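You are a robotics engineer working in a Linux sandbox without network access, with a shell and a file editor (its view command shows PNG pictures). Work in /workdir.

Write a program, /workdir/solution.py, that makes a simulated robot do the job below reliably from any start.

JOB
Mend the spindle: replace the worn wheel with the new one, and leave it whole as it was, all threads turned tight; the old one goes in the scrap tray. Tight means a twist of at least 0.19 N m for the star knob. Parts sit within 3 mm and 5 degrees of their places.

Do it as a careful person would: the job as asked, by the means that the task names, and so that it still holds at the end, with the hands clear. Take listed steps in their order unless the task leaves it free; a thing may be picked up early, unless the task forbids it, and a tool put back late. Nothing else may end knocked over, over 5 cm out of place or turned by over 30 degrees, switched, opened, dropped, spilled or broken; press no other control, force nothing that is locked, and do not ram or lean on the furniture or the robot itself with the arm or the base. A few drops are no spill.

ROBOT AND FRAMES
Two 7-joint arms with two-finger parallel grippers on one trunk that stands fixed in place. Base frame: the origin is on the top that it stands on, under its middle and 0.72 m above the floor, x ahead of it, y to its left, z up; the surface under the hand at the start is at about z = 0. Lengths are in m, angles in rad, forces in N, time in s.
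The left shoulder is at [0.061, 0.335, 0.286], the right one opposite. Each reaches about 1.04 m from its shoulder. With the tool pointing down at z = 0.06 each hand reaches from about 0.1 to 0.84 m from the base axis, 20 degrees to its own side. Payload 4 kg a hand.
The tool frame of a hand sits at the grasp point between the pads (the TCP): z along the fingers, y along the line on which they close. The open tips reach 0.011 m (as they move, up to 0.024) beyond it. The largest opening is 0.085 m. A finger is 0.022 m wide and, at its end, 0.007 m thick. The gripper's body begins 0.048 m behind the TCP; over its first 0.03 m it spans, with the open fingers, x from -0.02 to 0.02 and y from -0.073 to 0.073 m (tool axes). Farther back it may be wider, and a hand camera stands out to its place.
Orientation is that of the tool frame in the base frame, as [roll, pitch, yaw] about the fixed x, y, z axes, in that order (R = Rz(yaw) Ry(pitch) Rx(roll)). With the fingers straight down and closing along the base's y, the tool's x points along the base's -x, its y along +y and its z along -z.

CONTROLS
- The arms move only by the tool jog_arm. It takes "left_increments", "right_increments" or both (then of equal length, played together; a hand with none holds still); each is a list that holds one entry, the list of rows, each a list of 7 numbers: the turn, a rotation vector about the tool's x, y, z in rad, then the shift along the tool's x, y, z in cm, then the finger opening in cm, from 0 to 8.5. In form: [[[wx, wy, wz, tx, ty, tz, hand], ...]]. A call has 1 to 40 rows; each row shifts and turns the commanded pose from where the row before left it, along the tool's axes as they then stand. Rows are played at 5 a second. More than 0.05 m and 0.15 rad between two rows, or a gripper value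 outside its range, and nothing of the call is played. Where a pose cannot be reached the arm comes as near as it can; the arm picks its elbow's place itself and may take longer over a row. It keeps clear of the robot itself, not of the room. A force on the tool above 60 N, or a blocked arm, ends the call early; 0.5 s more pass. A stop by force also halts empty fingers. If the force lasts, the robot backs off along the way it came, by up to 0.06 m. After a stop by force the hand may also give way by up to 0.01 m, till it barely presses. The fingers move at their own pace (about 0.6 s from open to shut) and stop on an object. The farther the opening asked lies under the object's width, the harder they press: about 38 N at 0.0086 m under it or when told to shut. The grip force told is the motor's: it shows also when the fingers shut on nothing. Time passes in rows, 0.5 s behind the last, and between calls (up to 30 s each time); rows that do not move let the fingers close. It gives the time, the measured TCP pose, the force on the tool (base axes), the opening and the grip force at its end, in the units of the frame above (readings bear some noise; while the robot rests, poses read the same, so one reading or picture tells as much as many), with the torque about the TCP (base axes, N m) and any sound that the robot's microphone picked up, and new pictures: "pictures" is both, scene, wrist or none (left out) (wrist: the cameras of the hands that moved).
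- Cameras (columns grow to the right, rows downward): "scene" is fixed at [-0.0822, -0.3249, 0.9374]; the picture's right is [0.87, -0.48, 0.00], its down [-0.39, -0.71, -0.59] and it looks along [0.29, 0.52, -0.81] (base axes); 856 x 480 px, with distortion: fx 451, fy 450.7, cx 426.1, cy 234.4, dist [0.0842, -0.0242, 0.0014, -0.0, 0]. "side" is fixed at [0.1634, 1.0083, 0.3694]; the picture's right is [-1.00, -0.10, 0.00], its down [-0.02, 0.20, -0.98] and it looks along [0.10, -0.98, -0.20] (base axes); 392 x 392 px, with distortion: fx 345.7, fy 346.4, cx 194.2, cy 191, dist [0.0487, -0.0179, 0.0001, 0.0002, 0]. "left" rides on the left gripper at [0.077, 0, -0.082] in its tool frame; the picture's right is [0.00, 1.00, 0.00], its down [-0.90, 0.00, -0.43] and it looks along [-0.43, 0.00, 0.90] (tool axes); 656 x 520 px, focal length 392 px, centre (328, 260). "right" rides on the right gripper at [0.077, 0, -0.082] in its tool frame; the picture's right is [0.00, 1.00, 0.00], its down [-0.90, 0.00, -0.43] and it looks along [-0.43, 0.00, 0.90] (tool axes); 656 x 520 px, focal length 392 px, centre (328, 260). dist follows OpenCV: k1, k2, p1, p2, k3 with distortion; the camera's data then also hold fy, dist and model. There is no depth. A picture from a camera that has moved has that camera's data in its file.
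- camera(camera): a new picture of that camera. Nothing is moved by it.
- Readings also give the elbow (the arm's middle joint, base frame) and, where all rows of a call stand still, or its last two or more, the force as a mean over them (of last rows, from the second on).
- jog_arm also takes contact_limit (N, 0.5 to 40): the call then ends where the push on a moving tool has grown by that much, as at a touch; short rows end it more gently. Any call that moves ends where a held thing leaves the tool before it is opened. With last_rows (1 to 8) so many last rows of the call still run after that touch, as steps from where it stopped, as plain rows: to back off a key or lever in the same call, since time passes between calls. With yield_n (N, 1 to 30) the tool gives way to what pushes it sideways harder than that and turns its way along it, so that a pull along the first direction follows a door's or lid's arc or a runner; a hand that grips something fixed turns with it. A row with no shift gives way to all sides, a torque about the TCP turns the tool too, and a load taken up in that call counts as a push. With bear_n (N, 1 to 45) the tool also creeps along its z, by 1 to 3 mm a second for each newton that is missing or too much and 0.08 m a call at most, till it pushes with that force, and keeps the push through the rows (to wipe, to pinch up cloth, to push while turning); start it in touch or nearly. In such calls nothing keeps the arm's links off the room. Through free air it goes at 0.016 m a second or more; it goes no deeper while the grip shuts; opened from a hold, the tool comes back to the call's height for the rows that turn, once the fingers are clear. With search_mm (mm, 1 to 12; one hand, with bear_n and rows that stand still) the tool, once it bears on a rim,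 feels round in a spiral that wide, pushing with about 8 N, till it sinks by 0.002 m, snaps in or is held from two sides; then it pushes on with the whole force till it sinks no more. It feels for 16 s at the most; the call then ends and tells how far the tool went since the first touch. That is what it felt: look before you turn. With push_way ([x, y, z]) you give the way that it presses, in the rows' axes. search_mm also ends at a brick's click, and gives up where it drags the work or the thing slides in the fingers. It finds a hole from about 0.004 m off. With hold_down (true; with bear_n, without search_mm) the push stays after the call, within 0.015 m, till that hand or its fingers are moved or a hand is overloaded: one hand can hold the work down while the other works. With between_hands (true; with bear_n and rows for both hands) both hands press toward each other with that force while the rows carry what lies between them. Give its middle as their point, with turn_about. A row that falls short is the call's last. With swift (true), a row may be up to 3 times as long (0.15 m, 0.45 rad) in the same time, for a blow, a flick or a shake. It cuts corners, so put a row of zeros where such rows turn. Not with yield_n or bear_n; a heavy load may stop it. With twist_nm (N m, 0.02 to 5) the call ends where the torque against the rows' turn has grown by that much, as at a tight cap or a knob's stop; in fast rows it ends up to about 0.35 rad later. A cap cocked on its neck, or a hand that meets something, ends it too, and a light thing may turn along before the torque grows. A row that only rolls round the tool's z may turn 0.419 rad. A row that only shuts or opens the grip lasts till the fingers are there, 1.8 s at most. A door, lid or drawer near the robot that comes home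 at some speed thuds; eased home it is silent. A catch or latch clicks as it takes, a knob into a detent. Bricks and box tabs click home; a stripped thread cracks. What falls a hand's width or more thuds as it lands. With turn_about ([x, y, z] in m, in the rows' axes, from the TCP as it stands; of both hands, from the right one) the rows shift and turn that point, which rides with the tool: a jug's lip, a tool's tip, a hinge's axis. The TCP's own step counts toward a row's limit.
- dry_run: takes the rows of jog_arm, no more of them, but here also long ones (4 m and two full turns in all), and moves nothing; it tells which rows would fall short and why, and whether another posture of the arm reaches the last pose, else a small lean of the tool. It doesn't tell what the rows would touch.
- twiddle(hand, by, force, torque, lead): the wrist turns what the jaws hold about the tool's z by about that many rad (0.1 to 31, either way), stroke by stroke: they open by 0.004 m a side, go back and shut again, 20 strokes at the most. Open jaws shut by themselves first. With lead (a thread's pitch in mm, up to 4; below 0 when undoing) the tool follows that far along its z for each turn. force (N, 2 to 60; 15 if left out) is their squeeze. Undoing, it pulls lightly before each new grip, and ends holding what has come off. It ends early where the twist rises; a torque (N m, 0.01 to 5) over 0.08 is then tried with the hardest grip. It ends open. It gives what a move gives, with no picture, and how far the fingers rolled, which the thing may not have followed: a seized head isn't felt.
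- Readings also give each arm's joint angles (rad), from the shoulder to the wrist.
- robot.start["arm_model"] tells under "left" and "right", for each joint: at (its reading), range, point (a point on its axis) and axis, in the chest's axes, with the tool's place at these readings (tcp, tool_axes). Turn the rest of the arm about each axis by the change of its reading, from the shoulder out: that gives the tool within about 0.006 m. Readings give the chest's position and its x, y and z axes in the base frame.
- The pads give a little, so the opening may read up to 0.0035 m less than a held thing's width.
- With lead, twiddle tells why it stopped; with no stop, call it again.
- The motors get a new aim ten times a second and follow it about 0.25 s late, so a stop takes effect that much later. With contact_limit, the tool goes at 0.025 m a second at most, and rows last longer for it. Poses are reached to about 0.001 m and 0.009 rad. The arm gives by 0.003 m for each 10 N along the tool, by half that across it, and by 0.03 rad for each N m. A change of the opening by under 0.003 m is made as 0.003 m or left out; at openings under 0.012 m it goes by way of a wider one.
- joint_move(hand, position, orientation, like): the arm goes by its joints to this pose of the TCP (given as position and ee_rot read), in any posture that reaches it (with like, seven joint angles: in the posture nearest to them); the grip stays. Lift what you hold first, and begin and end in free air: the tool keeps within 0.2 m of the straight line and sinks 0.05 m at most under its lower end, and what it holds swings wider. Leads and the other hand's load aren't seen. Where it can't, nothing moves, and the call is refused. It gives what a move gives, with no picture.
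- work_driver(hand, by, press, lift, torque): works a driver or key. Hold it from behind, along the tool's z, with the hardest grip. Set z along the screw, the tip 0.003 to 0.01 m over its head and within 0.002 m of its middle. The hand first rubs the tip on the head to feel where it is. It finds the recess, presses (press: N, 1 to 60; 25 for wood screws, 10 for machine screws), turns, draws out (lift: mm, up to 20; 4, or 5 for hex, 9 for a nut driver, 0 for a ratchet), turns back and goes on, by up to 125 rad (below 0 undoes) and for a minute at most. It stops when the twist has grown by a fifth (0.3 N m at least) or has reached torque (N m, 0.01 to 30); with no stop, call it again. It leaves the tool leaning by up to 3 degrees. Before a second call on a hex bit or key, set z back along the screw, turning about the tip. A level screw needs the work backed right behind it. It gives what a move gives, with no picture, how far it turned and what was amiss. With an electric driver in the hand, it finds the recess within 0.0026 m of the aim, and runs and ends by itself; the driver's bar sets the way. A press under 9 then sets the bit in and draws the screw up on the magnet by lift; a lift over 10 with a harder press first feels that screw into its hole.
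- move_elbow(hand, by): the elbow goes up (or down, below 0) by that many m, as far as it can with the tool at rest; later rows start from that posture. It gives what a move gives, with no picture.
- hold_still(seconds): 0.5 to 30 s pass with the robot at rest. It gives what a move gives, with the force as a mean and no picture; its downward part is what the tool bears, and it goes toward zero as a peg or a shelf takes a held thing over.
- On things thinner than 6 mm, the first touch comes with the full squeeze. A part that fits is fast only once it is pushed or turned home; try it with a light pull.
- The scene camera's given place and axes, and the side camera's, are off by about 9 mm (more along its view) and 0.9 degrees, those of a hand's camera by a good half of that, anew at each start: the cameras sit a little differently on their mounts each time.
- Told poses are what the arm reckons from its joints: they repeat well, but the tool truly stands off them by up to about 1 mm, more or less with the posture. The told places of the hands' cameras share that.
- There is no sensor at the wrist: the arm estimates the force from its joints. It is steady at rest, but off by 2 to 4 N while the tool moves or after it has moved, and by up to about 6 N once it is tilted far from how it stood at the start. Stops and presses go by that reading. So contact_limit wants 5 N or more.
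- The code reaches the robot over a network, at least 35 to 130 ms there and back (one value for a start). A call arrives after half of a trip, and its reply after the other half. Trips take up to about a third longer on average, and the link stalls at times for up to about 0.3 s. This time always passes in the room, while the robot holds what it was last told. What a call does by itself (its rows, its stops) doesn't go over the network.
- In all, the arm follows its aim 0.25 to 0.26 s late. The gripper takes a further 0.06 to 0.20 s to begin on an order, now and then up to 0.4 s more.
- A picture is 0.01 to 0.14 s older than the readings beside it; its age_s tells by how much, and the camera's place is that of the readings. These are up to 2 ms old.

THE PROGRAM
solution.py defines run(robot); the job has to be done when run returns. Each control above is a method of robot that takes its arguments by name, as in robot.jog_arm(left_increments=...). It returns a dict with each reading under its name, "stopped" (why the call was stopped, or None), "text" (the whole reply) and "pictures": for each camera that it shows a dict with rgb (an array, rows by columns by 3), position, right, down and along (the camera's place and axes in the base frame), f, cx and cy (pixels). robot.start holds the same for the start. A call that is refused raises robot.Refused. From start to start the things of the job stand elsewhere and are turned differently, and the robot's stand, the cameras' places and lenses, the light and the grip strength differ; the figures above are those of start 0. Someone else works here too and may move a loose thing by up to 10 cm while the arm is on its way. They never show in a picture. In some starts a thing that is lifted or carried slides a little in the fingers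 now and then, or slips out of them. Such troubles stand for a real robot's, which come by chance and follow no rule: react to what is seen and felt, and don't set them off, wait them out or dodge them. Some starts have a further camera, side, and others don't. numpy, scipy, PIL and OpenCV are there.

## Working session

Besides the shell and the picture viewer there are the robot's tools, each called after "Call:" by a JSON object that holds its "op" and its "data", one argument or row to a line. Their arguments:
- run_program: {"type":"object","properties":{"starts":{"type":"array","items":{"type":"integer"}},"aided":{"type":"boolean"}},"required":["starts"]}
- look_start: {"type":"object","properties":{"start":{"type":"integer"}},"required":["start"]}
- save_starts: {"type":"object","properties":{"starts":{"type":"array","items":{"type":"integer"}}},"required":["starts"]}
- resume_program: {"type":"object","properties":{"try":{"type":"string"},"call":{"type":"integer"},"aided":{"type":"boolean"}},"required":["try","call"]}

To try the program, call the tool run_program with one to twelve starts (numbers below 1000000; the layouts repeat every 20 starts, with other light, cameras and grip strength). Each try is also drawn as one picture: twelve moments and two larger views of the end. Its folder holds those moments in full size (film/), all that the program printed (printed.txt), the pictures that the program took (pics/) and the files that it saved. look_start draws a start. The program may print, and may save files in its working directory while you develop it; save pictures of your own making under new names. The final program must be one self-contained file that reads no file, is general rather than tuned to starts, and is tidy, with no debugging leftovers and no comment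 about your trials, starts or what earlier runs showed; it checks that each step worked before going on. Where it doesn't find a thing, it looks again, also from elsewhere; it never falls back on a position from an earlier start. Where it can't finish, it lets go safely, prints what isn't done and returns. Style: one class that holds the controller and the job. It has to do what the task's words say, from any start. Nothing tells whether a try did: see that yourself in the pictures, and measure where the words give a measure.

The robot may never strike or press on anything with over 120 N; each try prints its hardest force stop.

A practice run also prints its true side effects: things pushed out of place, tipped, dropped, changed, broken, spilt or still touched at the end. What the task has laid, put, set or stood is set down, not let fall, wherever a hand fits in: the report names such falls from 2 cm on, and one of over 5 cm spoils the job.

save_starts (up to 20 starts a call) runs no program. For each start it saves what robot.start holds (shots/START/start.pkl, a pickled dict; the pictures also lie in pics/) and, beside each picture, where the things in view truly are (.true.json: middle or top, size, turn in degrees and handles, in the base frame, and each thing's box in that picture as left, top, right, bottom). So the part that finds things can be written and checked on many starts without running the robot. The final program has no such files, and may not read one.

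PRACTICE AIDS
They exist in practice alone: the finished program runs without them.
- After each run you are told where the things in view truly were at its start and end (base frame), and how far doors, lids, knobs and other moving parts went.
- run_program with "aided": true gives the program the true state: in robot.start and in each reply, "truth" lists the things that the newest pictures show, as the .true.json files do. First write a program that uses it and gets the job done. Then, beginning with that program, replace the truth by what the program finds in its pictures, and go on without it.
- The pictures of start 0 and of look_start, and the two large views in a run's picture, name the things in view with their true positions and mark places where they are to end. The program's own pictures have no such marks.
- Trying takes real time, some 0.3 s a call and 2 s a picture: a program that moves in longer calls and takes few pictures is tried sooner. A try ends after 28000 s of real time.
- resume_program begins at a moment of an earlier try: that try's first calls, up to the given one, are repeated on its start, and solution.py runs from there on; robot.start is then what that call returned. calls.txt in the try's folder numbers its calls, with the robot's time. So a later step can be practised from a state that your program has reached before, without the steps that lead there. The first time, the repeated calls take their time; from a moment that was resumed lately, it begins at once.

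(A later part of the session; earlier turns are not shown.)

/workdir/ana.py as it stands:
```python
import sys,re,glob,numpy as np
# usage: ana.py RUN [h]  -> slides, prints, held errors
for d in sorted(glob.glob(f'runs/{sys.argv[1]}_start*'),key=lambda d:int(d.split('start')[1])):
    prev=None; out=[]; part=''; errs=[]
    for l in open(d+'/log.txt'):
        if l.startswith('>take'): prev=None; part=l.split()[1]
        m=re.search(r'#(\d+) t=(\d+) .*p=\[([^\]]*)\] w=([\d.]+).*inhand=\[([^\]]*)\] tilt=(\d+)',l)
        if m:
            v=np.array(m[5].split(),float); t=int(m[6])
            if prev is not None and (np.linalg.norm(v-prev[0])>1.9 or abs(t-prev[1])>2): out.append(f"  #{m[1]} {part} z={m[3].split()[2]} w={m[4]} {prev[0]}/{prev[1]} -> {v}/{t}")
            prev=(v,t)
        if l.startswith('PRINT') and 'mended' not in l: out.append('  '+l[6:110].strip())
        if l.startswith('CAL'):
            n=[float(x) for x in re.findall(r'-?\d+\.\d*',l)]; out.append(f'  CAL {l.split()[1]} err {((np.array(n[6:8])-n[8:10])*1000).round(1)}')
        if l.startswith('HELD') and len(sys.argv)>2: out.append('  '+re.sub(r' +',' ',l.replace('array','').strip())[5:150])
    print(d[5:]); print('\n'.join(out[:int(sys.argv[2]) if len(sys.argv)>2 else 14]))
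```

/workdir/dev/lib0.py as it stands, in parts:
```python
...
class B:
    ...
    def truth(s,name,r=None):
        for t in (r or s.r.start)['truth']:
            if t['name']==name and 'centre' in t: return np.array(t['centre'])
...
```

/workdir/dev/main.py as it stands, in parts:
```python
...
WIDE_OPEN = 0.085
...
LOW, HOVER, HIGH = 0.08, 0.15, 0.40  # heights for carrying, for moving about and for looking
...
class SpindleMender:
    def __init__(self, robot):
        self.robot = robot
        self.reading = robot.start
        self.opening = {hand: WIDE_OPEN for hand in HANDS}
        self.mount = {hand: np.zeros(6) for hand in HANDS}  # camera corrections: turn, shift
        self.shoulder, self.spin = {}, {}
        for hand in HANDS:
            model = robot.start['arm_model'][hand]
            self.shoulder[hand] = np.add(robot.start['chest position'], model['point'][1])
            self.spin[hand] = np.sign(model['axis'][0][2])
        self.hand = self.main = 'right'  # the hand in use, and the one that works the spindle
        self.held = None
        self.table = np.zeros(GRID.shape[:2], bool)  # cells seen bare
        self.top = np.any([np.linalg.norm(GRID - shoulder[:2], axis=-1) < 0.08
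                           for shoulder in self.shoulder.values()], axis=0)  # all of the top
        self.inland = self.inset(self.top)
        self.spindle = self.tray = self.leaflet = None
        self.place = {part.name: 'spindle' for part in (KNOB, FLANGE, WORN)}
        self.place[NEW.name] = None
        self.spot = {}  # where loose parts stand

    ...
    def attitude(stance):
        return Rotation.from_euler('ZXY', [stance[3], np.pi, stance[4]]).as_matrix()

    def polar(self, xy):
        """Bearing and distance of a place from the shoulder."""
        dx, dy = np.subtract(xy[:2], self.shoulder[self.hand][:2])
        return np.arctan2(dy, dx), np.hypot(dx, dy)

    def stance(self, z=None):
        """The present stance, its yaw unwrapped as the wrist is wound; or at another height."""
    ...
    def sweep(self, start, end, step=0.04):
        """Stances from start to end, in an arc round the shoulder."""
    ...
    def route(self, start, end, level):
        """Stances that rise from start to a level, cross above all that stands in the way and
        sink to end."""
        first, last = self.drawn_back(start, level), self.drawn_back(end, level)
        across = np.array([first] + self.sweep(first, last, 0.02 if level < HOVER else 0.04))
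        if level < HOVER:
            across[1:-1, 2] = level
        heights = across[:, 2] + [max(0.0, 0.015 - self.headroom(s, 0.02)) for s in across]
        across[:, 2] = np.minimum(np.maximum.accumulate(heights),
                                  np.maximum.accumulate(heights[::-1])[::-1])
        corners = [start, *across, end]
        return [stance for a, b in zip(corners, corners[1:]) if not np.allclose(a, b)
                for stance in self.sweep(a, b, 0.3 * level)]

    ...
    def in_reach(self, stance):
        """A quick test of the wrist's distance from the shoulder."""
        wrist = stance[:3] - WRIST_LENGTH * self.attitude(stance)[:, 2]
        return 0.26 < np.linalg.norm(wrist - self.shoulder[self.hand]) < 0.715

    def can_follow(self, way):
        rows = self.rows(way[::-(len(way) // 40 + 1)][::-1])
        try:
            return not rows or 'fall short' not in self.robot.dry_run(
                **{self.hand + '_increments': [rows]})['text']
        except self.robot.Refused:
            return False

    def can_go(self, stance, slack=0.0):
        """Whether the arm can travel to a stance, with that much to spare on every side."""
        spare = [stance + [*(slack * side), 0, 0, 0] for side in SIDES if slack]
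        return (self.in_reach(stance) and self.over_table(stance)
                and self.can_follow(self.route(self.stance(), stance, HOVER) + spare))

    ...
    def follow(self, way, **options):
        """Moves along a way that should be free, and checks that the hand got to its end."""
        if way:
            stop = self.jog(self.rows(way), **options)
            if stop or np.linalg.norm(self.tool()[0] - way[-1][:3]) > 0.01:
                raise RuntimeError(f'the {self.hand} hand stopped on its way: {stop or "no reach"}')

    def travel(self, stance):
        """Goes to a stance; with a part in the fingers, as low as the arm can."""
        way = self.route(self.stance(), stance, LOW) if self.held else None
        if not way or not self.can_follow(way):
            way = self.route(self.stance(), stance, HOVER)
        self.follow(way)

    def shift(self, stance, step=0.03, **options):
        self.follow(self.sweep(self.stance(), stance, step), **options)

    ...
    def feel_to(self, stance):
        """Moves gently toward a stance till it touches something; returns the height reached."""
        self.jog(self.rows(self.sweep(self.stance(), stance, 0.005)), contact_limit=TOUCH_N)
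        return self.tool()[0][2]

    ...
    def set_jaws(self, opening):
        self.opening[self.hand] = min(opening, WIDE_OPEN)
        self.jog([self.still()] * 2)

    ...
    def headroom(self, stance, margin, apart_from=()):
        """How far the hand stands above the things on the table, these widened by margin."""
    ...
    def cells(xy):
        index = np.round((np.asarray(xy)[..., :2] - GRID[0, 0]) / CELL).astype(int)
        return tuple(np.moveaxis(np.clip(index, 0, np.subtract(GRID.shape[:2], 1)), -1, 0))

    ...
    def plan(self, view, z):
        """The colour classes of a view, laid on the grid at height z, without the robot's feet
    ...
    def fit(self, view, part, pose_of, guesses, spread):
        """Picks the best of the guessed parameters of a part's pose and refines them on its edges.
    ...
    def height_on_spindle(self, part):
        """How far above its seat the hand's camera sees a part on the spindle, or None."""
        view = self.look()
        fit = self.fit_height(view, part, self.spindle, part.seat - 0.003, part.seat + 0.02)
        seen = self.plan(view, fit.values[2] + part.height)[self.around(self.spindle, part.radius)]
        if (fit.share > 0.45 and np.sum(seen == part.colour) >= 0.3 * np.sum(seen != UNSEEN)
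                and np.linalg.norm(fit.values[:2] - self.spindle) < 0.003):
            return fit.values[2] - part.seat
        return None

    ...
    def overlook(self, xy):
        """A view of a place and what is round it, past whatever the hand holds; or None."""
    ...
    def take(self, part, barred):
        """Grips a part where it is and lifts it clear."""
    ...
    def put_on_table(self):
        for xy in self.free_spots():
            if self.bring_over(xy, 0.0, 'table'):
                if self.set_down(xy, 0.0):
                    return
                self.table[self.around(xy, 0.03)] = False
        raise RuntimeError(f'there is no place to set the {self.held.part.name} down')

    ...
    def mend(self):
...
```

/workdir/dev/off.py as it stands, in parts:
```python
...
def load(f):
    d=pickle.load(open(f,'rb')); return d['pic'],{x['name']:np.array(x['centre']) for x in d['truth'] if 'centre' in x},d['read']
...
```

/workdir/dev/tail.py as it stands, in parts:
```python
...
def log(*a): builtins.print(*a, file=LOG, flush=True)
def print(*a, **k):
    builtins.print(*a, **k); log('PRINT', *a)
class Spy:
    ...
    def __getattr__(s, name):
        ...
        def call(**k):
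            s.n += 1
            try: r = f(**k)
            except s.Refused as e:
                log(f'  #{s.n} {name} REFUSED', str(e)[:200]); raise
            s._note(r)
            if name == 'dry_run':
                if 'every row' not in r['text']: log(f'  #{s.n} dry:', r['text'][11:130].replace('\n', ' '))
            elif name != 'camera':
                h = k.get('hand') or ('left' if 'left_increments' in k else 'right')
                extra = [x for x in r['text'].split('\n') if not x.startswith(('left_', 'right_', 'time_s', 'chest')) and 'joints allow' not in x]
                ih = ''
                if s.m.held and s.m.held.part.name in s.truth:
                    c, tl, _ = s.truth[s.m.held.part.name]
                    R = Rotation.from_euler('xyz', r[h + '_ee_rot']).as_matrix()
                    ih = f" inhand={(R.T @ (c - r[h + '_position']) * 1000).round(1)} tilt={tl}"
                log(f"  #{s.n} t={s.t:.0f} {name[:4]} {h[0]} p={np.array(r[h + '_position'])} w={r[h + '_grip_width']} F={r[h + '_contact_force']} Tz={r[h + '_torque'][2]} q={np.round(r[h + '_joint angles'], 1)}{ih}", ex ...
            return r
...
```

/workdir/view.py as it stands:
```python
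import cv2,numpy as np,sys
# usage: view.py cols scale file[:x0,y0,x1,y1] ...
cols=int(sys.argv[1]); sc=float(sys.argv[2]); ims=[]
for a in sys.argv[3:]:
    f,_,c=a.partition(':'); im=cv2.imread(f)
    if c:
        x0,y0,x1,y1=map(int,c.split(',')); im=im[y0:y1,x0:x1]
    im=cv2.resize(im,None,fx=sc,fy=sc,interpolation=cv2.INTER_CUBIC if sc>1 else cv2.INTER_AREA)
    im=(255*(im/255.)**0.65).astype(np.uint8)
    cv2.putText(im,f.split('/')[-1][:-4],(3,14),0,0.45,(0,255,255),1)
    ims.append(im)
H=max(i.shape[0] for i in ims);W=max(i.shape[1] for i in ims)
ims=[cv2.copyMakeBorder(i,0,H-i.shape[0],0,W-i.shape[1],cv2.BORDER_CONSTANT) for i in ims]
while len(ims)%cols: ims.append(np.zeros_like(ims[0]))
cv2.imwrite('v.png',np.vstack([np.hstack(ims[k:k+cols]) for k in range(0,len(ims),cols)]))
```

Call:
{"op": "run_program", "data": {
  "starts": [2,0,19],
  "aided": true
}}

```text
start 2: the program ran to its end; ended at 712 s after 465 calls; force stops 0; side effects: none; picture: runs/016_start2/film.png
truly, at the start (base frame, m): spacer ring middle [0.193, 0.07, 0.024], turned -90.0 degrees; new wheel middle [0.155, 0.366, 0.018], turned -24.0 degrees; clamping flange middle [0.193, 0.07, 0.071], turned -90.0 degrees; star knob middle [0.193, 0.07, 0.091], turned -90.0 degrees; worn wheel middle [0.193, 0.07, 0.046], turned -90.0 degrees; scrap tray top [0.218, -0.15, 0.004], turned -90.0 degrees; leaflet middle [0.49, 0.023, 0.133], turned -77.0 degrees; scrap tray middle [0.218, -0.15, 0.013], turned -90.0 degrees
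truly, at the end (base frame, m): spacer ring middle [0.193, 0.07, 0.024], turned -90.0 degrees; new wheel middle [0.193, 0.069, 0.046], turned 19.0 degrees; clamping flange middle [0.193, 0.07, 0.071], turned -91.0 degrees; star knob middle [0.302, 0.042, 0.021], turned 8.0 degrees; worn wheel middle [0.216, -0.142, 0.022], turned -112.0 degrees; scrap tray top [0.218, -0.15, 0.004], turned -90.0 degrees
star knob: the star knob is not on the spindle
worn wheel: the right hand stopped on its way: stopped in row 5 (right hand): the held thing left the tool; the commanded pose is now the measured one
new wheel: there is no place to set the new wheel down
star knob: the right hand stopped on its way: stopped in row 4 (right hand): the held thing left the tool; the commanded pose is now the measured one
star knob: the star knob is not where it was
star knob: the star knob is not where it was
star knob: the star knob is not where it was
star knob: the star knob is not where it was
star knob: the star knob is not where it was
star knob: the star knob is not where it was
star knob: the star knob is not where it was
star knob: the star knob is not where it was
star knob: the star knob is not where it was
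Stopped: the star knob could not be got to the spindle. Not done: star knob to the spindle

start 0: the program ran to its end; ended at 708 s after 291 calls; force stops 0; side effects: none; picture: runs/016_start0/film.png
truly, at the start (base frame, m): spacer ring middle [0.193, 0.07, 0.024], turned -90.0 degrees; new wheel middle [0.154, 0.23, 0.018], turned 78.0 degrees; clamping flange middle [0.193, 0.07, 0.071], turned -90.0 degrees; star knob middle [0.193, 0.07, 0.091], turned -90.0 degrees; worn wheel middle [0.193, 0.07, 0.046], turned -90.0 degrees; scrap tray top [0.218, -0.15, 0.004], turned -90.0 degrees; leaflet middle [0.515, 0.013, 0.133], turned -94.0 degrees; scrap tray middle [0.218, -0.15, 0.013], turned -90.0 degrees
truly, at the end (base frame, m): spacer ring middle [0.193, 0.07, 0.024], turned -91.0 degrees; new wheel middle [0.193, 0.07, 0.046], turned 70.0 degrees; clamping flange middle [0.194, 0.07, 0.071], turned -91.0 degrees; star knob middle [0.193, 0.07, 0.091], turned 148.0 degrees; worn wheel middle [0.218, -0.144, 0.022], turned -65.0 degrees; scrap tray top [0.218, -0.15, 0.004], turned -90.0 degrees
The spindle is mended and the worn wheel is in the scrap tray.

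start 19: the program ran to its end; ended at 566 s after 271 calls; force stops 0; side effects: none; picture: runs/016_start19/film.png
truly, at the start (base frame, m): spacer ring middle [0.193, -0.03, 0.024], turned -90.0 degrees; new wheel middle [0.063, 0.222, 0.018], turned -42.0 degrees; clamping flange middle [0.193, -0.03, 0.071], turned -90.0 degrees; star knob middle [0.193, -0.03, 0.091], turned -90.0 degrees; worn wheel middle [0.193, -0.03, 0.046], turned -90.0 degrees; scrap tray top [0.218, -0.25, 0.004], turned -90.0 degrees; leaflet middle [0.503, -0.022, 0.133], turned -87.0 degrees; scrap tray middle [0.218, -0.25, 0.013], turned -90.0 degrees
truly, at the end (base frame, m): spacer ring middle [0.193, -0.03, 0.024], turned -90.0 degrees; new wheel middle [0.063, 0.222, 0.018], turned -42.0 degrees; clamping flange middle [0.229, 0.097, 0.007], turned -68.0 degrees; star knob middle [0.305, -0.03, 0.013], turned -147.0 degrees; worn wheel middle [0.215, -0.232, 0.031], turned 4.0 degrees; scrap tray top [0.218, -0.25, 0.004], turned -90.0 degrees
clamping flange: the left hand stopped on its way: stopped in row 4 (left hand): the held thing left the tool; the commanded pose is now the measured one
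worn wheel: the left hand stopped on its way: stopped in row 7 (left hand): the held thing left the tool; the commanded pose is now the measured one
worn wheel: the worn wheel is not where it was
worn wheel: the worn wheel is not where it was
worn wheel: the worn wheel is not where it was
worn wheel: the worn wheel is not where it was
worn wheel: the worn wheel is not where it was
worn wheel: the worn wheel is not where it was
worn wheel: the worn wheel is not where it was
worn wheel: the worn wheel is not where it was
worn wheel: the worn wheel is not where it was
Stopped: the worn wheel could not be got to the tray. Not done: worn wheel to the tray, new wheel to the spindle, clamping flange to the spindle, star knob to the spindle
```

```bash
cd /workdir; python3 ana.py 016 14; for k in 2 19; do echo "== $k"; grep -n -B4 -A6 "left the tool" runs/016_start$k/log.txt | grep -v "^--" | grep -v PRINT | sed 's/q=\[[^]]*\]//; s/the commanded pose.*//' | cut -c1-200; done
```

```text
016_start0
  CAL right err [ 1.  -0.3]
  new wheel [-0.8 0.7 30.4] 0.0 true (([-0.1, -0.5, 30.4]), 0)
  new wheel [-0.8 0.7 30.4] 0.0 true (([ 0.5, -0. , 30.6]), 1)
  clamping flange [ 0.1 0.9 29.7] 0.0 true (([ 0.2, -0. , 29.2]), 0)
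  clamping flange [ 0.1 0.9 29.6] 0.0 true (([-0.2, 0.4, 30. ]), 0)
  star knob [ 0. 0.3 33.9] 0.0 true (([ 0.4, -0.4, 33.9]), 1)
  star knob [ 0. 0.3 33.7] 0.0 true (([-0.3, -0.4, 33.6]), 1)
016_start2
  CAL right err [-1.1 -0.6]
  star knob: the star knob is not on the spindle
  worn wheel: the right hand stopped on its way: stopped in row 5 (right hand): the held thing left the to
  new wheel [ 4.8 0.6 32.7] -0.3 true (([ 6.2, 0. , 32.2]), 0)
  new wheel: there is no place to set the new wheel down
  new wheel [-0.7 -0.8 29.6] 0.0 true (([ 0. , 0.7, 29.6]), 0)
  new wheel [-0.7 -0.8 29.7] 0.0 true (([-0.1, 0.4, 29.6]), 0)
  clamping flange [-0.3 -0.7 29.4] 0.0 true (([ 0.2, -0.2, 28.9]), 0)
  clamping flange [-0.3 -0.7 29.4] 0.0 true (([ 0.8, -0.2, 28.8]), 0)
  star knob [-0.7 0.2 33.4] 0.0 true (([ 1.1, -0.1, 33.4]), 0)
  star knob: the right hand stopped on its way: stopped in row 4 (right hand): the held thing left the too
  star knob: the star knob is not where it was
  star knob: the star knob is not where it was
  star knob: the star knob is not where it was
016_start19
  CAL left err [-0.5 -0.3]
  clamping flange: the left hand stopped on its way: stopped in row 4 (left hand): the held thing left the
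  #153 worn z=0.0975 w=0.0416 [ 0.7 -0.3 11.6]/1 -> [117.7  30.   64.9]/85
  worn wheel: the left hand stopped on its way: stopped in row 7 (left hand): the held thing left the tool
  worn wheel: the worn wheel is not where it was
  worn wheel: the worn wheel is not where it was
  worn wheel: the worn wheel is not where it was
  worn wheel: the worn wheel is not where it was
  worn wheel: the worn wheel is not where it was
  worn wheel: the worn wheel is not where it was
  worn wheel: the worn wheel is not where it was
  worn wheel: the worn wheel is not where it was
  worn wheel: the worn wheel is not where it was
  Stopped: the worn wheel could not be got to the tray. Not done: worn wheel to the tray, new wheel to the
== 2
172-  #147 t=377 jog_ r p=[0.1918 0.0693 0.0586] w=0.0852 F=[0.7, 1.7, -2.3] Tz=0.1  
173-  #148 t=378 jog_ r p=[0.1918 0.0693 0.0585] w=0.0852 F=[0.7, 1.8, -2.1] Tz=0.18  
174-  #149 t=379 jog_ r p=[0.192  0.0697 0.0579] w=0.0852 F=[0.3, 1.9, -1.9] Tz=0.23  
175-  #150 t=380 jog_ r p=[0.1922 0.0697 0.0582] w=0.0524 F=[0.9, 1.2, -1.9] Tz=0.09  
176:  #151 t=381 jog_ r p=[0.1915 0.0701 0.1062] w=0.0416 F=[0.7, 2.3, -2.0] Tz=-0.03  inhand=[ 0.8  2.3 60.2] tilt=0 ['stopped in row 5 (right hand): the held thing left the tool; 
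178->back_off
179-  #152 t=383 jog_ r p=[0.1912 0.07   0.1064] w=0.0536 F=[0.9, 2.6, -2.4] Tz=0.08  
180-  #154 t=384 jog_ r p=[0.1917 0.07   0.1502] w=0.0536 F=[1.3, 2.0, -2.6] Tz=0.14  
181->search worn wheel
182-  #155 t=385 jog_ r p=[0.1918 0.07   0.1499] w=0.0852 F=[1.3, 1.9, -2.6] Tz=0.13  
183-  #156 t=388 hold r p=[0.1918 0.07   0.1499] w=0.0852 F=[1.2, 1.9, -2.6] Tz=0.15  
429-  #372 t=544 jog_ r p=[0.299  0.0686 0.0334] w=0.04 F=[0.4, 2.5, -0.6] Tz=0.28  
430->note_grip 0.0
431-<fit star knob = fit [0.2982 0.0684 0.    ] share 1.00
432-HELD star knob [-0.7  0.2 33.4] 0.0 true (array([ 1.1, -0.1, 33.4]), 0)
433:  #375 t=545 jog_ r p=[0.2987 0.0692 0.081 ] w=0.0284 F=[0.0, 1.7, -2.7] Tz=0.23  inhand=[-0.6 27.6 59.9] tilt=90 ['stopped in row 4 (right hand): the held thing left the tool; 
435->back_off
436-  #376 t=546 jog_ r p=[0.2987 0.0691 0.0807] w=0.0404 F=[0.0, 1.7, -2.6] Tz=0.28  
437-  #378 t=548 jog_ r p=[0.2987 0.0687 0.1502] w=0.0404 F=[1.4, 1.2, -1.2] Tz=0.18  
438->search star knob
439-  #379 t=550 jog_ r p=[0.2987 0.0688 0.1501] w=0.0852 F=[1.4, 1.2, -1.0] Tz=0.16  
440-  #380 t=552 hold r p=[0.2987 0.0688 0.1501] w=0.0852 F=[1.4, 1.3, -1.0] Tz=0.19  
== 19
127-  #111 t=373 jog_ l p=[ 0.1924 -0.0301  0.0944] w=0.0491 F=[-0.1, 0.5, 0.0] Tz=-0.01  
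128-  #112 t=374 jog_ l p=[ 0.1922 -0.0303  0.0934] w=0.0491 F=[0.0, -0.4, -0.1] Tz=-0.04  
129-  #113 t=375 jog_ l p=[ 0.1923 -0.0303  0.0936] w=0.0491 F=[-0.8, 0.9, -0.3] Tz=-0.06  
130-  #114 t=376 jog_ l p=[ 0.1925 -0.0304  0.0936] w=0.0296 F=[0.0, 0.2, 0.2] Tz=-0.09  
131:  #115 t=377 jog_ l p=[ 0.1929 -0.0307  0.1368] w=0.0179 F=[-0.6, -0.9, -2.1] Tz=0.02  inhand=[ 0.3 -0.1 65.8] tilt=0 ['stopped in row 4 (left hand): the held thing left the tool; 
133->back_off
134-  #116 t=378 jog_ l p=[ 0.1928 -0.0305  0.1372] w=0.0299 F=[-1.1, 0.2, -0.7] Tz=0.08  
135-  #118 t=379 jog_ l p=[ 0.1931 -0.0302  0.1495] w=0.0299 F=[-0.8, -1.2, -0.7] Tz=-0.09  
136->search clamping flange
137-  #119 t=380 jog_ l p=[ 0.193  -0.0304  0.1499] w=0.0848 F=[-0.5, -0.1, -0.6] Tz=-0.06  
138-  #120 t=383 hold r p=[ 0.3016 -0.5031  0.3992] w=0.0853 F=[0.7, -0.1, -1.7] Tz=0.03  
173-  #148 t=411 jog_ l p=[ 0.1922 -0.0302  0.0577] w=0.0853 F=[0.1, -0.6, 0.4] Tz=-0.03  
174-  #149 t=412 jog_ l p=[ 0.1923 -0.0299  0.058 ] w=0.0533 F=[-0.8, -0.6, -0.9] Tz=-0.03  
175-  #150 t=414 jog_ l p=[ 0.1925 -0.0305  0.1376] w=0.0533 F=[-0.3, -0.2, -2.3] Tz=0.01  inhand=[ 0.7 -0.3 11.6] tilt=1 
176->put_in_tray
177:  #153 t=416 jog_ l p=[ 0.2072 -0.1141  0.0975] w=0.0416 F=[-0.2, -0.9, -0.9] Tz=-0.12  inhand=[117.7  30.   64.9] tilt=85 ['heard: thud', 'stopped in row 7 (left hand): the held thing left the to
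179->back_off
180-   !!MOVED worn wheel (array([ 0.215, -0.235,  0.032]), 85, -7.0) -> (array([ 0.215, -0.232,  0.031]), 90, 4.0)
181-  #154 t=417 jog_ l p=[ 0.2074 -0.1142  0.0972] w=0.0536 F=[-0.6, -0.6, 0.7] Tz=0.01  
182-  #156 t=419 jog_ l p=[ 0.2077 -0.1145  0.151 ] w=0.0536 F=[-0.1, 0.2, 0.1] Tz=-0.03  
183->search worn wheel
184-  #157 t=420 jog_ l p=[ 0.2076 -0.1145  0.1499] w=0.0853 F=[-0.4, -0.2, 0.0] Tz=0.0  
```

```bash
cd /workdir; grep -n -B8 -A3 "PRINT star knob: the star knob is not on" runs/016_start2/log.txt | sed 's/q=\[[^]]*\]//' | cut -c1-260; grep -n -B14 -A3 "no place" runs/016_start2/log.txt | sed 's/q=\[[^]]*\]//' | cut -c1-200; ls runs/016_start2/pics | grep png | tail -32 | tr '\n' ' '; ls runs/016_start19/pics | grep png | tail -28 | tr '\n' ' '
```

```text
81-<height_on_spindle star knob = 0.009058958692800712
82-  #73 t=261 jog_ r p=[0.1925 0.0697 0.1214] w=0.0628 F=[0.4, 2.4, -1.5] Tz=0.12  
83-  #74 t=262 jog_ r p=[0.1925 0.0697 0.1213] w=0.0628 F=[0.4, 2.4, -1.6] Tz=0.13  
84-  #75 t=262 jog_ r p=[0.192  0.069  0.1213] w=0.0628 F=[0.6, 2.3, -1.4] Tz=0.2  
85-  #76 t=263 jog_ r p=[0.1912 0.0695 0.1212] w=0.0628 F=[0.9, 2.0, -1.0] Tz=0.22  
86-  #77 t=284 twid r p=[0.193  0.0697 0.123 ] w=0.06 F=[0.0, 3.1, -1.5] Tz=0.19  ['fingers rolled: -3.386', 'strokes: 2']
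87-<fit star knob = fit [0.1921 0.0694 0.088 ] share 1.00
88-<height_on_spindle star knob = None
89:PRINT star knob: the star knob is not on the spindle
90->back_off
91-  #79 t=286 jog_ r p=[0.193  0.0697 0.1229] w=0.072 F=[0.0, 3.0, -1.4] Tz=0.19  
92-  #81 t=287 jog_ r p=[0.1932 0.0704 0.1504] w=0.072 F=[0.6, 1.4, -0.6] Tz=0.02  
318-  #279 dry: would fall short: row 2, 4, 11 (row 2: joint 4 at its end (1 is at the shoulder); short by 0.013 m and 0.0 rad; another
319-  #280 dry: would fall short: row 2, 4, 7, 21 (row 2: joint 4 at its end (1 is at the shoulder); short by 0.013 m and 0.0 rad; anot
320-  #281 dry: would fall short: row 2 (row 2: joint 4 at its end (1 is at the shoulder); short by 0.013 m and 0.0 rad; another postur
321-  #282 dry: would fall short: row 2 (row 2: joint 4 at its end (1 is at the shoulder); short by 0.013 m and 0.0 rad; another postur
322-  #283 dry: would fall short: row 2 (row 2: joint 4 at its end (1 is at the shoulder); short by 0.013 m and 0.0 rad; another postur
323-  #284 dry: would fall short: row 2 (row 2: joint 4 at its end (1 is at the shoulder); short by 0.013 m and 0.0 rad; another postur
324-  #285 dry: would fall short: row 2 (row 2: joint 4 at its end (1 is at the shoulder); short by 0.013 m and 0.0 rad; another postur
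325-  #286 dry: would fall short: row 2 (row 2: joint 4 at its end (1 is at the shoulder); short by 0.013 m and 0.0 rad; another postur
326-  #287 dry: would fall short: row 2, 4, 6, 9, 11, 12, 13, 14, 15, 16, 17, 18, 19, 20, 21, 22, 23, 26, 27 (row 2: joint 4 at its end
327-  #288 dry: would fall short: row 2, 4, 6, 8, 10, 12, 14, 15, 16, 17, 18, 19, 20, 21, 22, 23, 24, 25, 26, 27, 28, 29, 30 (row 2: jo
328-  #289 dry: would fall short: row 2, 4, 6, 8, 10, 12, 13, 14, 15, 16, 17, 18, 19, 20, 21, 22, 23, 24, 25, 26, 27, 28, 29, 31 (row 2
329-  #290 dry: would fall short: row 2 (row 2: joint 4 at its end (1 is at the shoulder); short by 0.013 m and 0.0 rad; another postur
330-  #291 dry: would fall short: row 2, 4, 6, 8, 10, 12, 14, 15, 16, 17, 18, 19, 20, 21, 22, 23, 24, 25, 26, 27, 28, 29, 30, 31, 32, 3
331-  #292 dry: would fall short: row 2 (row 2: joint 4 at its end (1 is at the shoulder); short by 0.013 m and 0.0 rad; another postur
332:PRINT new wheel: there is no place to set the new wheel down
333->back_off
334-  #293 dry: would fall short: row 5 (row 5: joint 4 at its end (1 is at the shoulder); short by 0.016 m and 0.0 rad; no clear postu
335-  #294 dry: would fall short: row 4, 6 (row 4: joint 4 at its end (1 is at the shoulder); short by 0.008 m and 0.0 rad; no clear po
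332_right.png 334_right.png 343_right.png 348_right.png 358_right.png 361_right.png 363_right.png 372_right.png 377_right.png 387_right.png 390_right.png 392_right.png 400_right.png 410_right.png 413_right.png 416_right.png 425_right.png 428_right.png 434_right.png 437_right.png 444_right.png 447_right.png 453_right.png 456_right.png 463_right.png 466_right.png 472_right.png 475_right.png 482_right.png 485_right.png 491_right.png 494_right.png 162_left.png 181_left.png 184_left.png 187_left.png 195_left.png 198_left.png 201_left.png 206_left.png 209_left.png 212_left.png 218_left.png 221_left.png 224_left.png 229_left.png 233_left.png 236_left.png 243_left.png 246_left.png 249_left.png 257_left.png 260_left.png 263_left.png 270_left.png 273_left.png 276_left.png 284_left.png 287_left.png 290_left.png 
```

```bash
cd /workdir; ls runs/016_start2/pics | grep png | tr '\n' ' ' | cut -c250-520; python3 view.py 3 0.8 runs/016_start2/pics/{400,410,413,416}_right.png runs/016_start19/pics/{187,195}_left.png
```

```text
 073_right.png 080_right.png 087_right.png 094_right.png 101_right.png 103_right.png 117_right.png 126_right.png 142_right.png 144_right.png 161_right.png 163_right.png 179_right.png 181_right.png 202_left.png 204_left.png 217_left.png 222_left.png 225_left.png 256_right
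```

View /workdir/v.png

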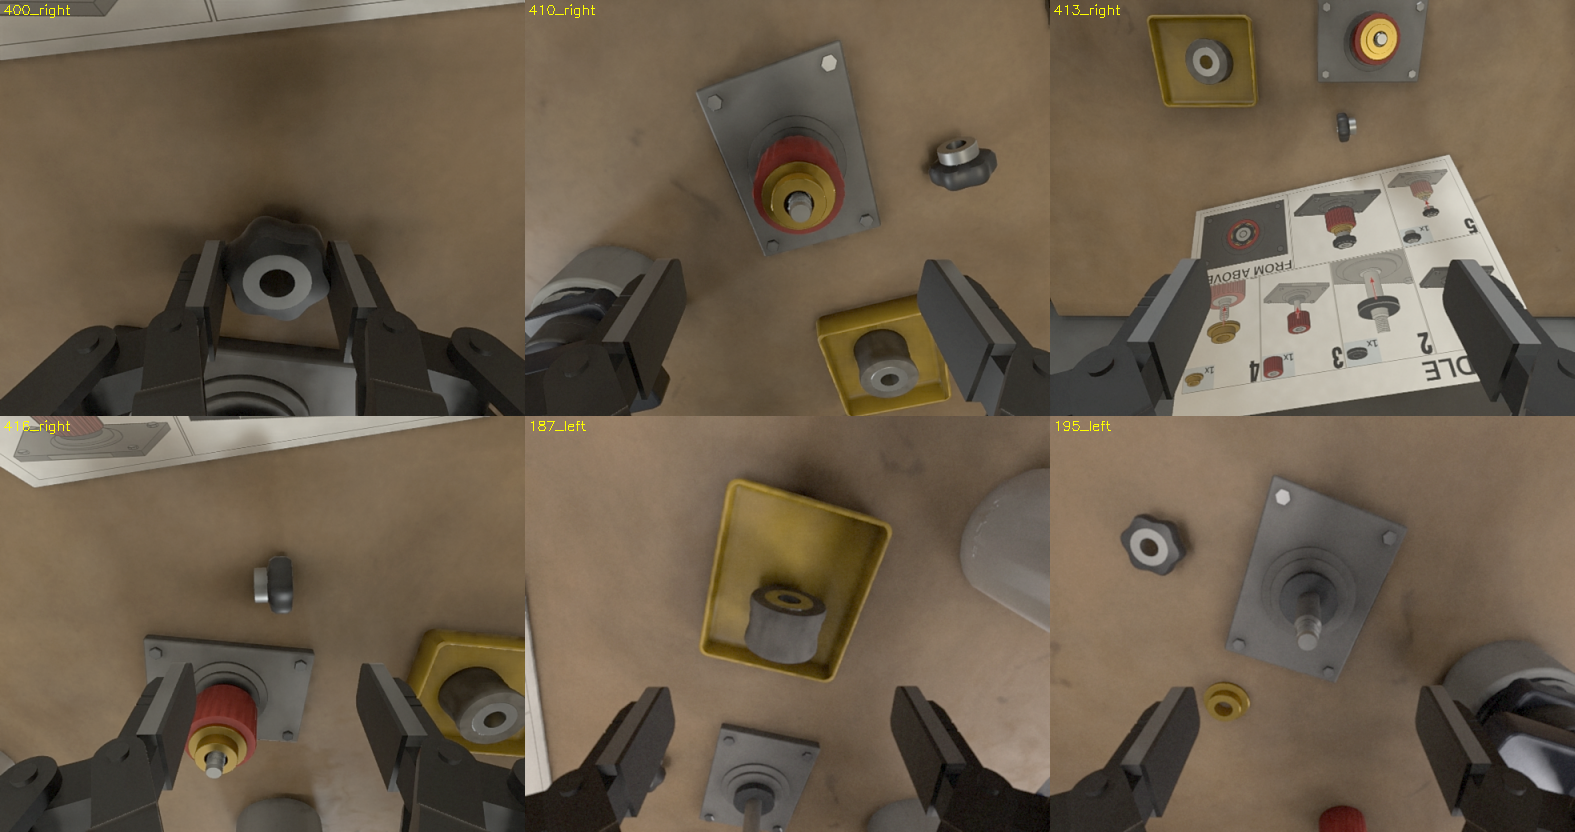

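```bash
cd /workdir; python3 - <<'EOF'
import json
d=json.load(open('shots/0/pics/000_scene.true.json')) if False else None
import glob
f=glob.glob('shots/0/**/*.true.json',recursive=True); print(f)
d=json.load(open(f[0])); print(json.dumps(d)[:1500])
EOF
head -5 runs/016_start0/calls.txt | cut -c1-200; tail -2 runs/016_start0/calls.txt | cut -c1-200; python3 view.py 3 2 runs/016_start2/pics/410_right.png:470,130,630,290 runs/016_start2/pics/416_right.png:260,130,420,290 runs/016_start2/pics/101_right.png:230,230,430,430
```

```text
['shots/0/pics/000_side.true.json', 'shots/0/pics/000_scene.true.json', 'shots/0/pics/000_right.true.json', 'shots/0/pics/000_left.true.json']
{"time_s": 0.0, "things": [{"name": "spacer ring", "centre": [0.193, 0.07, 0.024], "size": [0.042, 0.042, 0.008], "yaw": -90.0, "tilt": 0, "foot_top_z": [0.02, 0.028], "box": [209, 247, 224, 251]}, {"name": "new wheel", "centre": [0.154, 0.23, 0.018], "size": [0.054, 0.054, 0.036], "yaw": 78.0, "tilt": 0, "foot_top_z": [0.0, 0.036], "box": [219, 262, 242, 285]}, {"name": "clamping flange", "centre": [0.193, 0.07, 0.071], "size": [0.042, 0.042, 0.013], "yaw": -90.0, "tilt": 0, "foot_top_z": [0.064, 0.077], "box": [209, 228, 223, 235]}, {"name": "star knob", "centre": [0.193, 0.07, 0.091], "size": [0.041, 0.041, 0.026], "yaw": -90.0, "tilt": 0, "foot_top_z": [0.078, 0.104], "box": [209, 218, 224, 230]}, {"name": "worn wheel", "centre": [0.193, 0.07, 0.046], "size": [0.054, 0.054, 0.036], "yaw": -90.0, "tilt": 0, "foot_top_z": [0.028, 0.064], "box": [206, 232, 226, 248]}, {"name": "scrap tray", "top": [0.218, -0.15, 0.004], "size": [0.12, 0.1], "yaw": -90.0}, {"name": "leaflet", "centre": [0.515, 0.013, 0.133], "size": [0.42, 0.193, 0.265], "yaw": -94.0, "tilt": 0, "foot_top_z": [0.0, 0.265], "box": [44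, 152, 161, 276]}, {"name": "scrap tray", "centre": [0.218, -0.15, 0.013], "size": [0.13, 0.11, 0.025], "yaw": -90.0, "tilt": 0, "foot_top_z": [0.0, 0.025], "box": [193, 219, 228, 237]}]}
1 1.4 s jog_arm
2 9.8 s joint_move
3 11.0 s jog_arm
4 18.5 s joint_move
5 18.5 s dry_run
290 704.2 s jog_arm
291 708.5 s jog_arm
```

View /workdir/v.png

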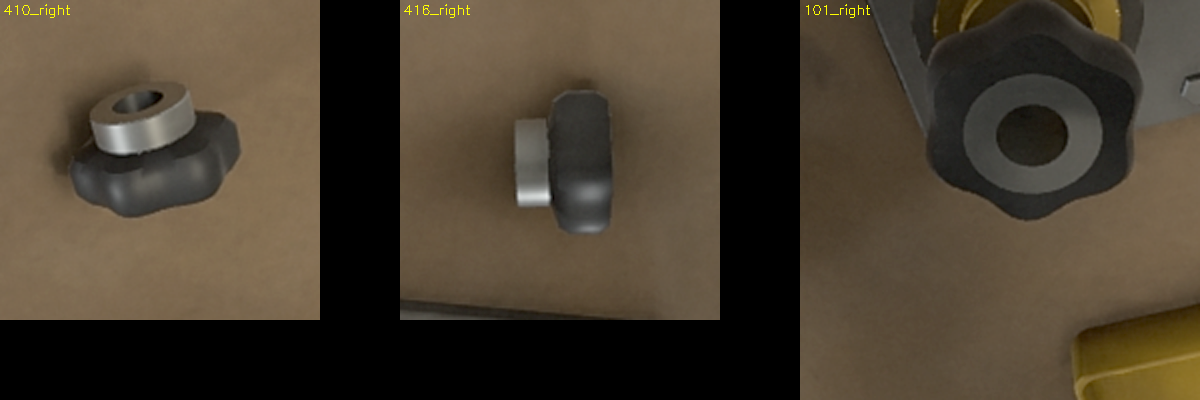

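```bash
cd /workdir/dev && python3 - <<'EOF'
s=open('main.py').read()
a=s.index("        seen = self.plan(view, fit.values[2] + part.height)")
b=s.index("            return fit.values[2] - part.seat")
s=s[:a]+"        if fit.share > 0.45 and np.linalg.norm(fit.values[:2] - self.spindle) < 0.003:\n"+s[b:]
open('main.py','w').write(s)
EOF
cat > d1.py <<'EOF'

import os
K=int(os.getcwd().split('start')[-1]) if 'start' in os.getcwd() else 0
class Dropper(SpindleMender):
    def reach_test(self):
        for tilt in (-0.6,-0.75,-0.9,-1.05,0.85,1.0,1.15,1.3):
            self.opening[self.hand]=0.042
            for yaw in ((1.57,2.0,1.2) if tilt>0 else (-1.57,-1.2,-2.0)):
                st=np.array([0.29,0.12 if self.main=='right' else -0.12,0.09,yaw*(1 if self.main=='right' else -1),tilt])
                st[1]=self.spindle[1]+(0.2 if self.main=='right' else -0.2); st[0]=0.32
                if self.can_follow(self.route(self.stance(),st,0.2)+self.sweep(st,st-[0,0,0.08,0,0])):
                    self.follow(self.route(self.stance(),st,0.2)); z=self.feel_to(st-[0,0,0.085,0,0]); print('REACH',tilt,round(z,4),round(self.headroom(self.stance(),0),4),self.reading[self.hand+'_torque'],self.reading[self.hand+'_contact_force'])
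                    self.shift(st); break
            else: print('REACH',tilt,'no')
    def carry(self, part, goal):
        if not hasattr(self,'done'):
            self.done=[]; self.rng=np.random.default_rng(int(abs(self.robot.start['pictures']['scene']['position'][0])*1e5))
        if part.name in self.done: raise LookupError('end')
        self.done.append(part.name); rng=self.rng
        self.take(part,set())
        if self.hand!=self.main: self.put_on_table(); self.take(part,set())
        for _ in range(40):
            u=rng.random(); a=rng.random()*6.28
            if u<0.45: xy=self.spindle+rng.uniform(0.045,0.075)*np.array([np.cos(a),np.sin(a)])
            elif u<0.65: xy=self.tray.centre+rng.uniform(0,0.04)*np.array([np.cos(a),np.sin(a)])
            else: xy=self.spindle+rng.uniform(0.1,0.14)*np.array([np.cos(a),np.sin(a)])
            if np.linalg.norm(xy)<0.17: continue
            tilt=rng.choice([-0.9,0.6,1.0,1.3,1.5]) if part.height<0.03 else rng.choice([0,0.3,0.6,1.0,1.3])
            st=np.array([*xy,0.075,self.polar(xy)[0]+rng.uniform(-1,1),tilt]); st[:3]-=self.attitude(st)@self.held.offset
            while self.headroom(st,0.01)<0.008 and st[2]<0.2: st[2]+=0.005
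            st0=np.r_[st[:2],0.2,st[3:]]
            way=self.route(self.stance(),st0,0.2)+self.sweep(st0,st)
            if st[2]<0.14 and self.in_reach(st) and self.can_follow(way): break
        else: print('no drop'); self.put_on_table(); return
        self.follow(way[:-len(self.sweep(st0,st))]); self.feel_to(st); self.held=None; self.set_jaws(WIDE_OPEN); self.shift(st0)
        self.reading=self.robot.hold_still(seconds=3)
        self.place[part.name]=None
        v=self.overlook(xy)
        c,tl,_=self.robot.truth[part.name]
        if c[2]<0 or self.inland[self.cells(c)]<0.05: print('lost',part.name); return
        xy=c[:2]+rng.normal(size=2)*0.006; pics=[]
        for twist in (-1.7,0,1.7):
            for d in (0,0.3,-0.3,0.6,-0.6):
                st=np.array([*xy,0.0,self.polar(xy)[0]+twist+d,0]); st[:3]-=self.attitude(st)@[-0.05,0,0.17]
                if self.headroom(st,0.02)>0.01 and self.can_go(st):
                    self.travel(st); pics.append(self.robot.camera(camera=self.hand)['pictures'][self.hand]); break
        c,tl,_=self.robot.truth[part.name]
        print(part.name,'drop',round(u,2),tilt,'->',c,tl,len(pics))
        pickle.dump(dict(part=part.name,pics=pics,guess=xy,truth=dict(self.robot.truth),state={k:v for k,v in vars(self).items() if k not in('robot','rng','reading')}),open(f'drop_{part.name.split()[0]}.pkl','wb'))
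        self.spot[part.name]=c[:2]
    def stand_clear(self):
        super().stand_clear()
        if REACH: self.reach_test()
REACH=False
def run(robot):
    spy = Spy(robot); m = Dropper(spy); spy.m = m
    try: m.mend()
    except Exception:
        log(traceback.format_exc()); builtins.print('CRASH', traceback.format_exc()[-400:])
EOF
cat main.py tail.py d1.py | sed 's/^REACH=False/REACH=True/' > ../solution.py
```

```text
(no output)
```

Call:
{"op": "run_program", "data": {
  "starts": [20],
  "aided": true
}}

```text
start 20: the program ran to its end; ended at 383 s after 128 calls; force stops 0; side effects: none; picture: runs/017_start20/film.png
truly, at the start (base frame, m): spacer ring middle [0.193, 0.07, 0.024], turned -90.0 degrees; new wheel middle [0.154, 0.23, 0.018], turned 78.0 degrees; clamping flange middle [0.193, 0.07, 0.071], turned -90.0 degrees; star knob middle [0.193, 0.07, 0.091], turned -90.0 degrees; worn wheel middle [0.193, 0.07, 0.046], turned -90.0 degrees; scrap tray top [0.218, -0.15, 0.004], turned -90.0 degrees; leaflet middle [0.515, 0.013, 0.133], turned -94.0 degrees; scrap tray middle [0.218, -0.15, 0.013], turned -90.0 degrees
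truly, at the end (base frame, m): spacer ring middle [0.193, 0.07, 0.024], turned -90.0 degrees; new wheel middle [0.154, 0.23, 0.018], turned 78.0 degrees; clamping flange middle [0.193, 0.07, 0.071], turned -90.0 degrees; star knob middle [0.301, 0.069, 0.013], turned 41.0 degrees; worn wheel middle [0.193, 0.07, 0.046], turned -90.0 degrees; scrap tray top [0.218, -0.15, 0.004], turned -90.0 degrees; leaflet middle [0.515, 0.013, 0.133], turned -94.0 degrees; scrap tray middle [0.218, -0.15, 0.013], turned -90.0 degrees
Stopped: row 1 steps farther than a row can; nothing moved. Not done: star knob to the table, clamping flange to the table, worn wheel to the tray, new wheel to the spindle, clamping flange to the spindle, star knob to the spindle
REACH -0.6 0.0246 -0.0001 [-0.03, 0.11, 0.14] [0.5, 1.6, -1.3]
CRASH ^^^^^^^^^^^^^^^^^^^^^^^^^^^^^^^^^^^^^^^^^^^^^^^^^^^^^^^^^^^^^^^^^^
  File "solution.py", line 1071, in call
    try: r = f(**k)
             ~^^^^^
           ~~~~~~~~~~~~^^
Refused: row 7 steps farther than a row can; nothing moved
```

```bash
cd /workdir/dev && python3 - <<'EOF'
s=open('main.py').read()
s=s.replace("""        across = np.array([first] + self.sweep(first, last, 0.02 if level < HOVER else 0.04))
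""","""        step = 0.02 if level < HOVER else 0.04
        across = np.array([first] + self.sweep(first, last, step))
""").replace("self.sweep(a, b, 0.3 * level)","self.sweep(a, b, step + 0.005)")
open('main.py','w').write(s)
EOF
cat main.py tail.py d1.py | sed 's/^REACH=False/REACH=True/' > ../solution.py
```

```text
(no output)
```

Call:
{"op": "run_program", "data": {
  "starts": [20],
  "aided": true
}}

```text
start 20: the program ran to its end; ended at 594 s after 256 calls; force stops 0; side effects: none; picture: runs/018_start20/film.png
truly, at the start (base frame, m): spacer ring middle [0.193, 0.07, 0.024], turned -90.0 degrees; new wheel middle [0.154, 0.23, 0.018], turned 78.0 degrees; clamping flange middle [0.193, 0.07, 0.071], turned -90.0 degrees; star knob middle [0.193, 0.07, 0.091], turned -90.0 degrees; worn wheel middle [0.193, 0.07, 0.046], turned -90.0 degrees; scrap tray top [0.218, -0.15, 0.004], turned -90.0 degrees; leaflet middle [0.515, 0.013, 0.133], turned -94.0 degrees; scrap tray middle [0.218, -0.15, 0.013], turned -90.0 degrees
truly, at the end (base frame, m): spacer ring middle [0.193, 0.07, 0.024], turned -90.0 degrees; new wheel middle [0.301, 0.092, 0.018], turned 116.0 degrees; clamping flange middle [0.312, 0.023, 0.007], turned -77.0 degrees; star knob middle [0.403, 0.122, 0.013], turned 78.0 degrees; worn wheel middle [0.155, 0.191, 0.018], turned -50.0 degrees; scrap tray top [0.218, -0.15, 0.004], turned -90.0 degrees; leaflet middle [0.515, 0.013, 0.133], turned -94.0 degrees; scrap tray middle [0.218, -0.15, 0.013], turned -90.0 degrees
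star knob drop 0.02 1.0 -> [0.403 0.122 0.013] 0 3
clamping flange drop 0.97 0.6 -> [0.312 0.023 0.007] 0 3
worn wheel drop 0.8 0.3 -> [0.155 0.193 0.018] 0 2
new wheel drop 0.83 0.3 -> [0.301 0.092 0.018] 0 3
Stopped: end. Not done: clamping flange to the spindle, star knob to the spindle
REACH -0.6 0.0246 -0.0001 [-0.12, 0.18, 0.15] [0.7, 2.0, -1.5]
REACH -0.75 0.024 -0.0002 [-0.12, 0.04, -0.09] [-0.2, 2.9, -2.0]
REACH -0.9 0.0225 -0.0136 [0.11, -0.1, 0.13] [0.5, 2.5, -2.3]
REACH -1.05 0.0333 -0.0199 [-0.07, -0.19, -0.05] [-0.5, 4.0, -2.1]
REACH 0.85 0.0229 -0.0007 [-0.05, -0.17, 0.04] [0.1, 1.2, -1.0]
REACH 1.0 0.0209 -0.0013 [-0.06, -0.12, 0.08] [-0.4, 1.7, -1.1]
REACH 1.15 0.0191 -0.0136 [0.0, -0.2, -0.05] [0.1, 2.3, -1.6]
REACH 1.3 0.028 -0.0212 [0.15, -0.22, 0.05] [-0.2, 3.2, -2.0]
```

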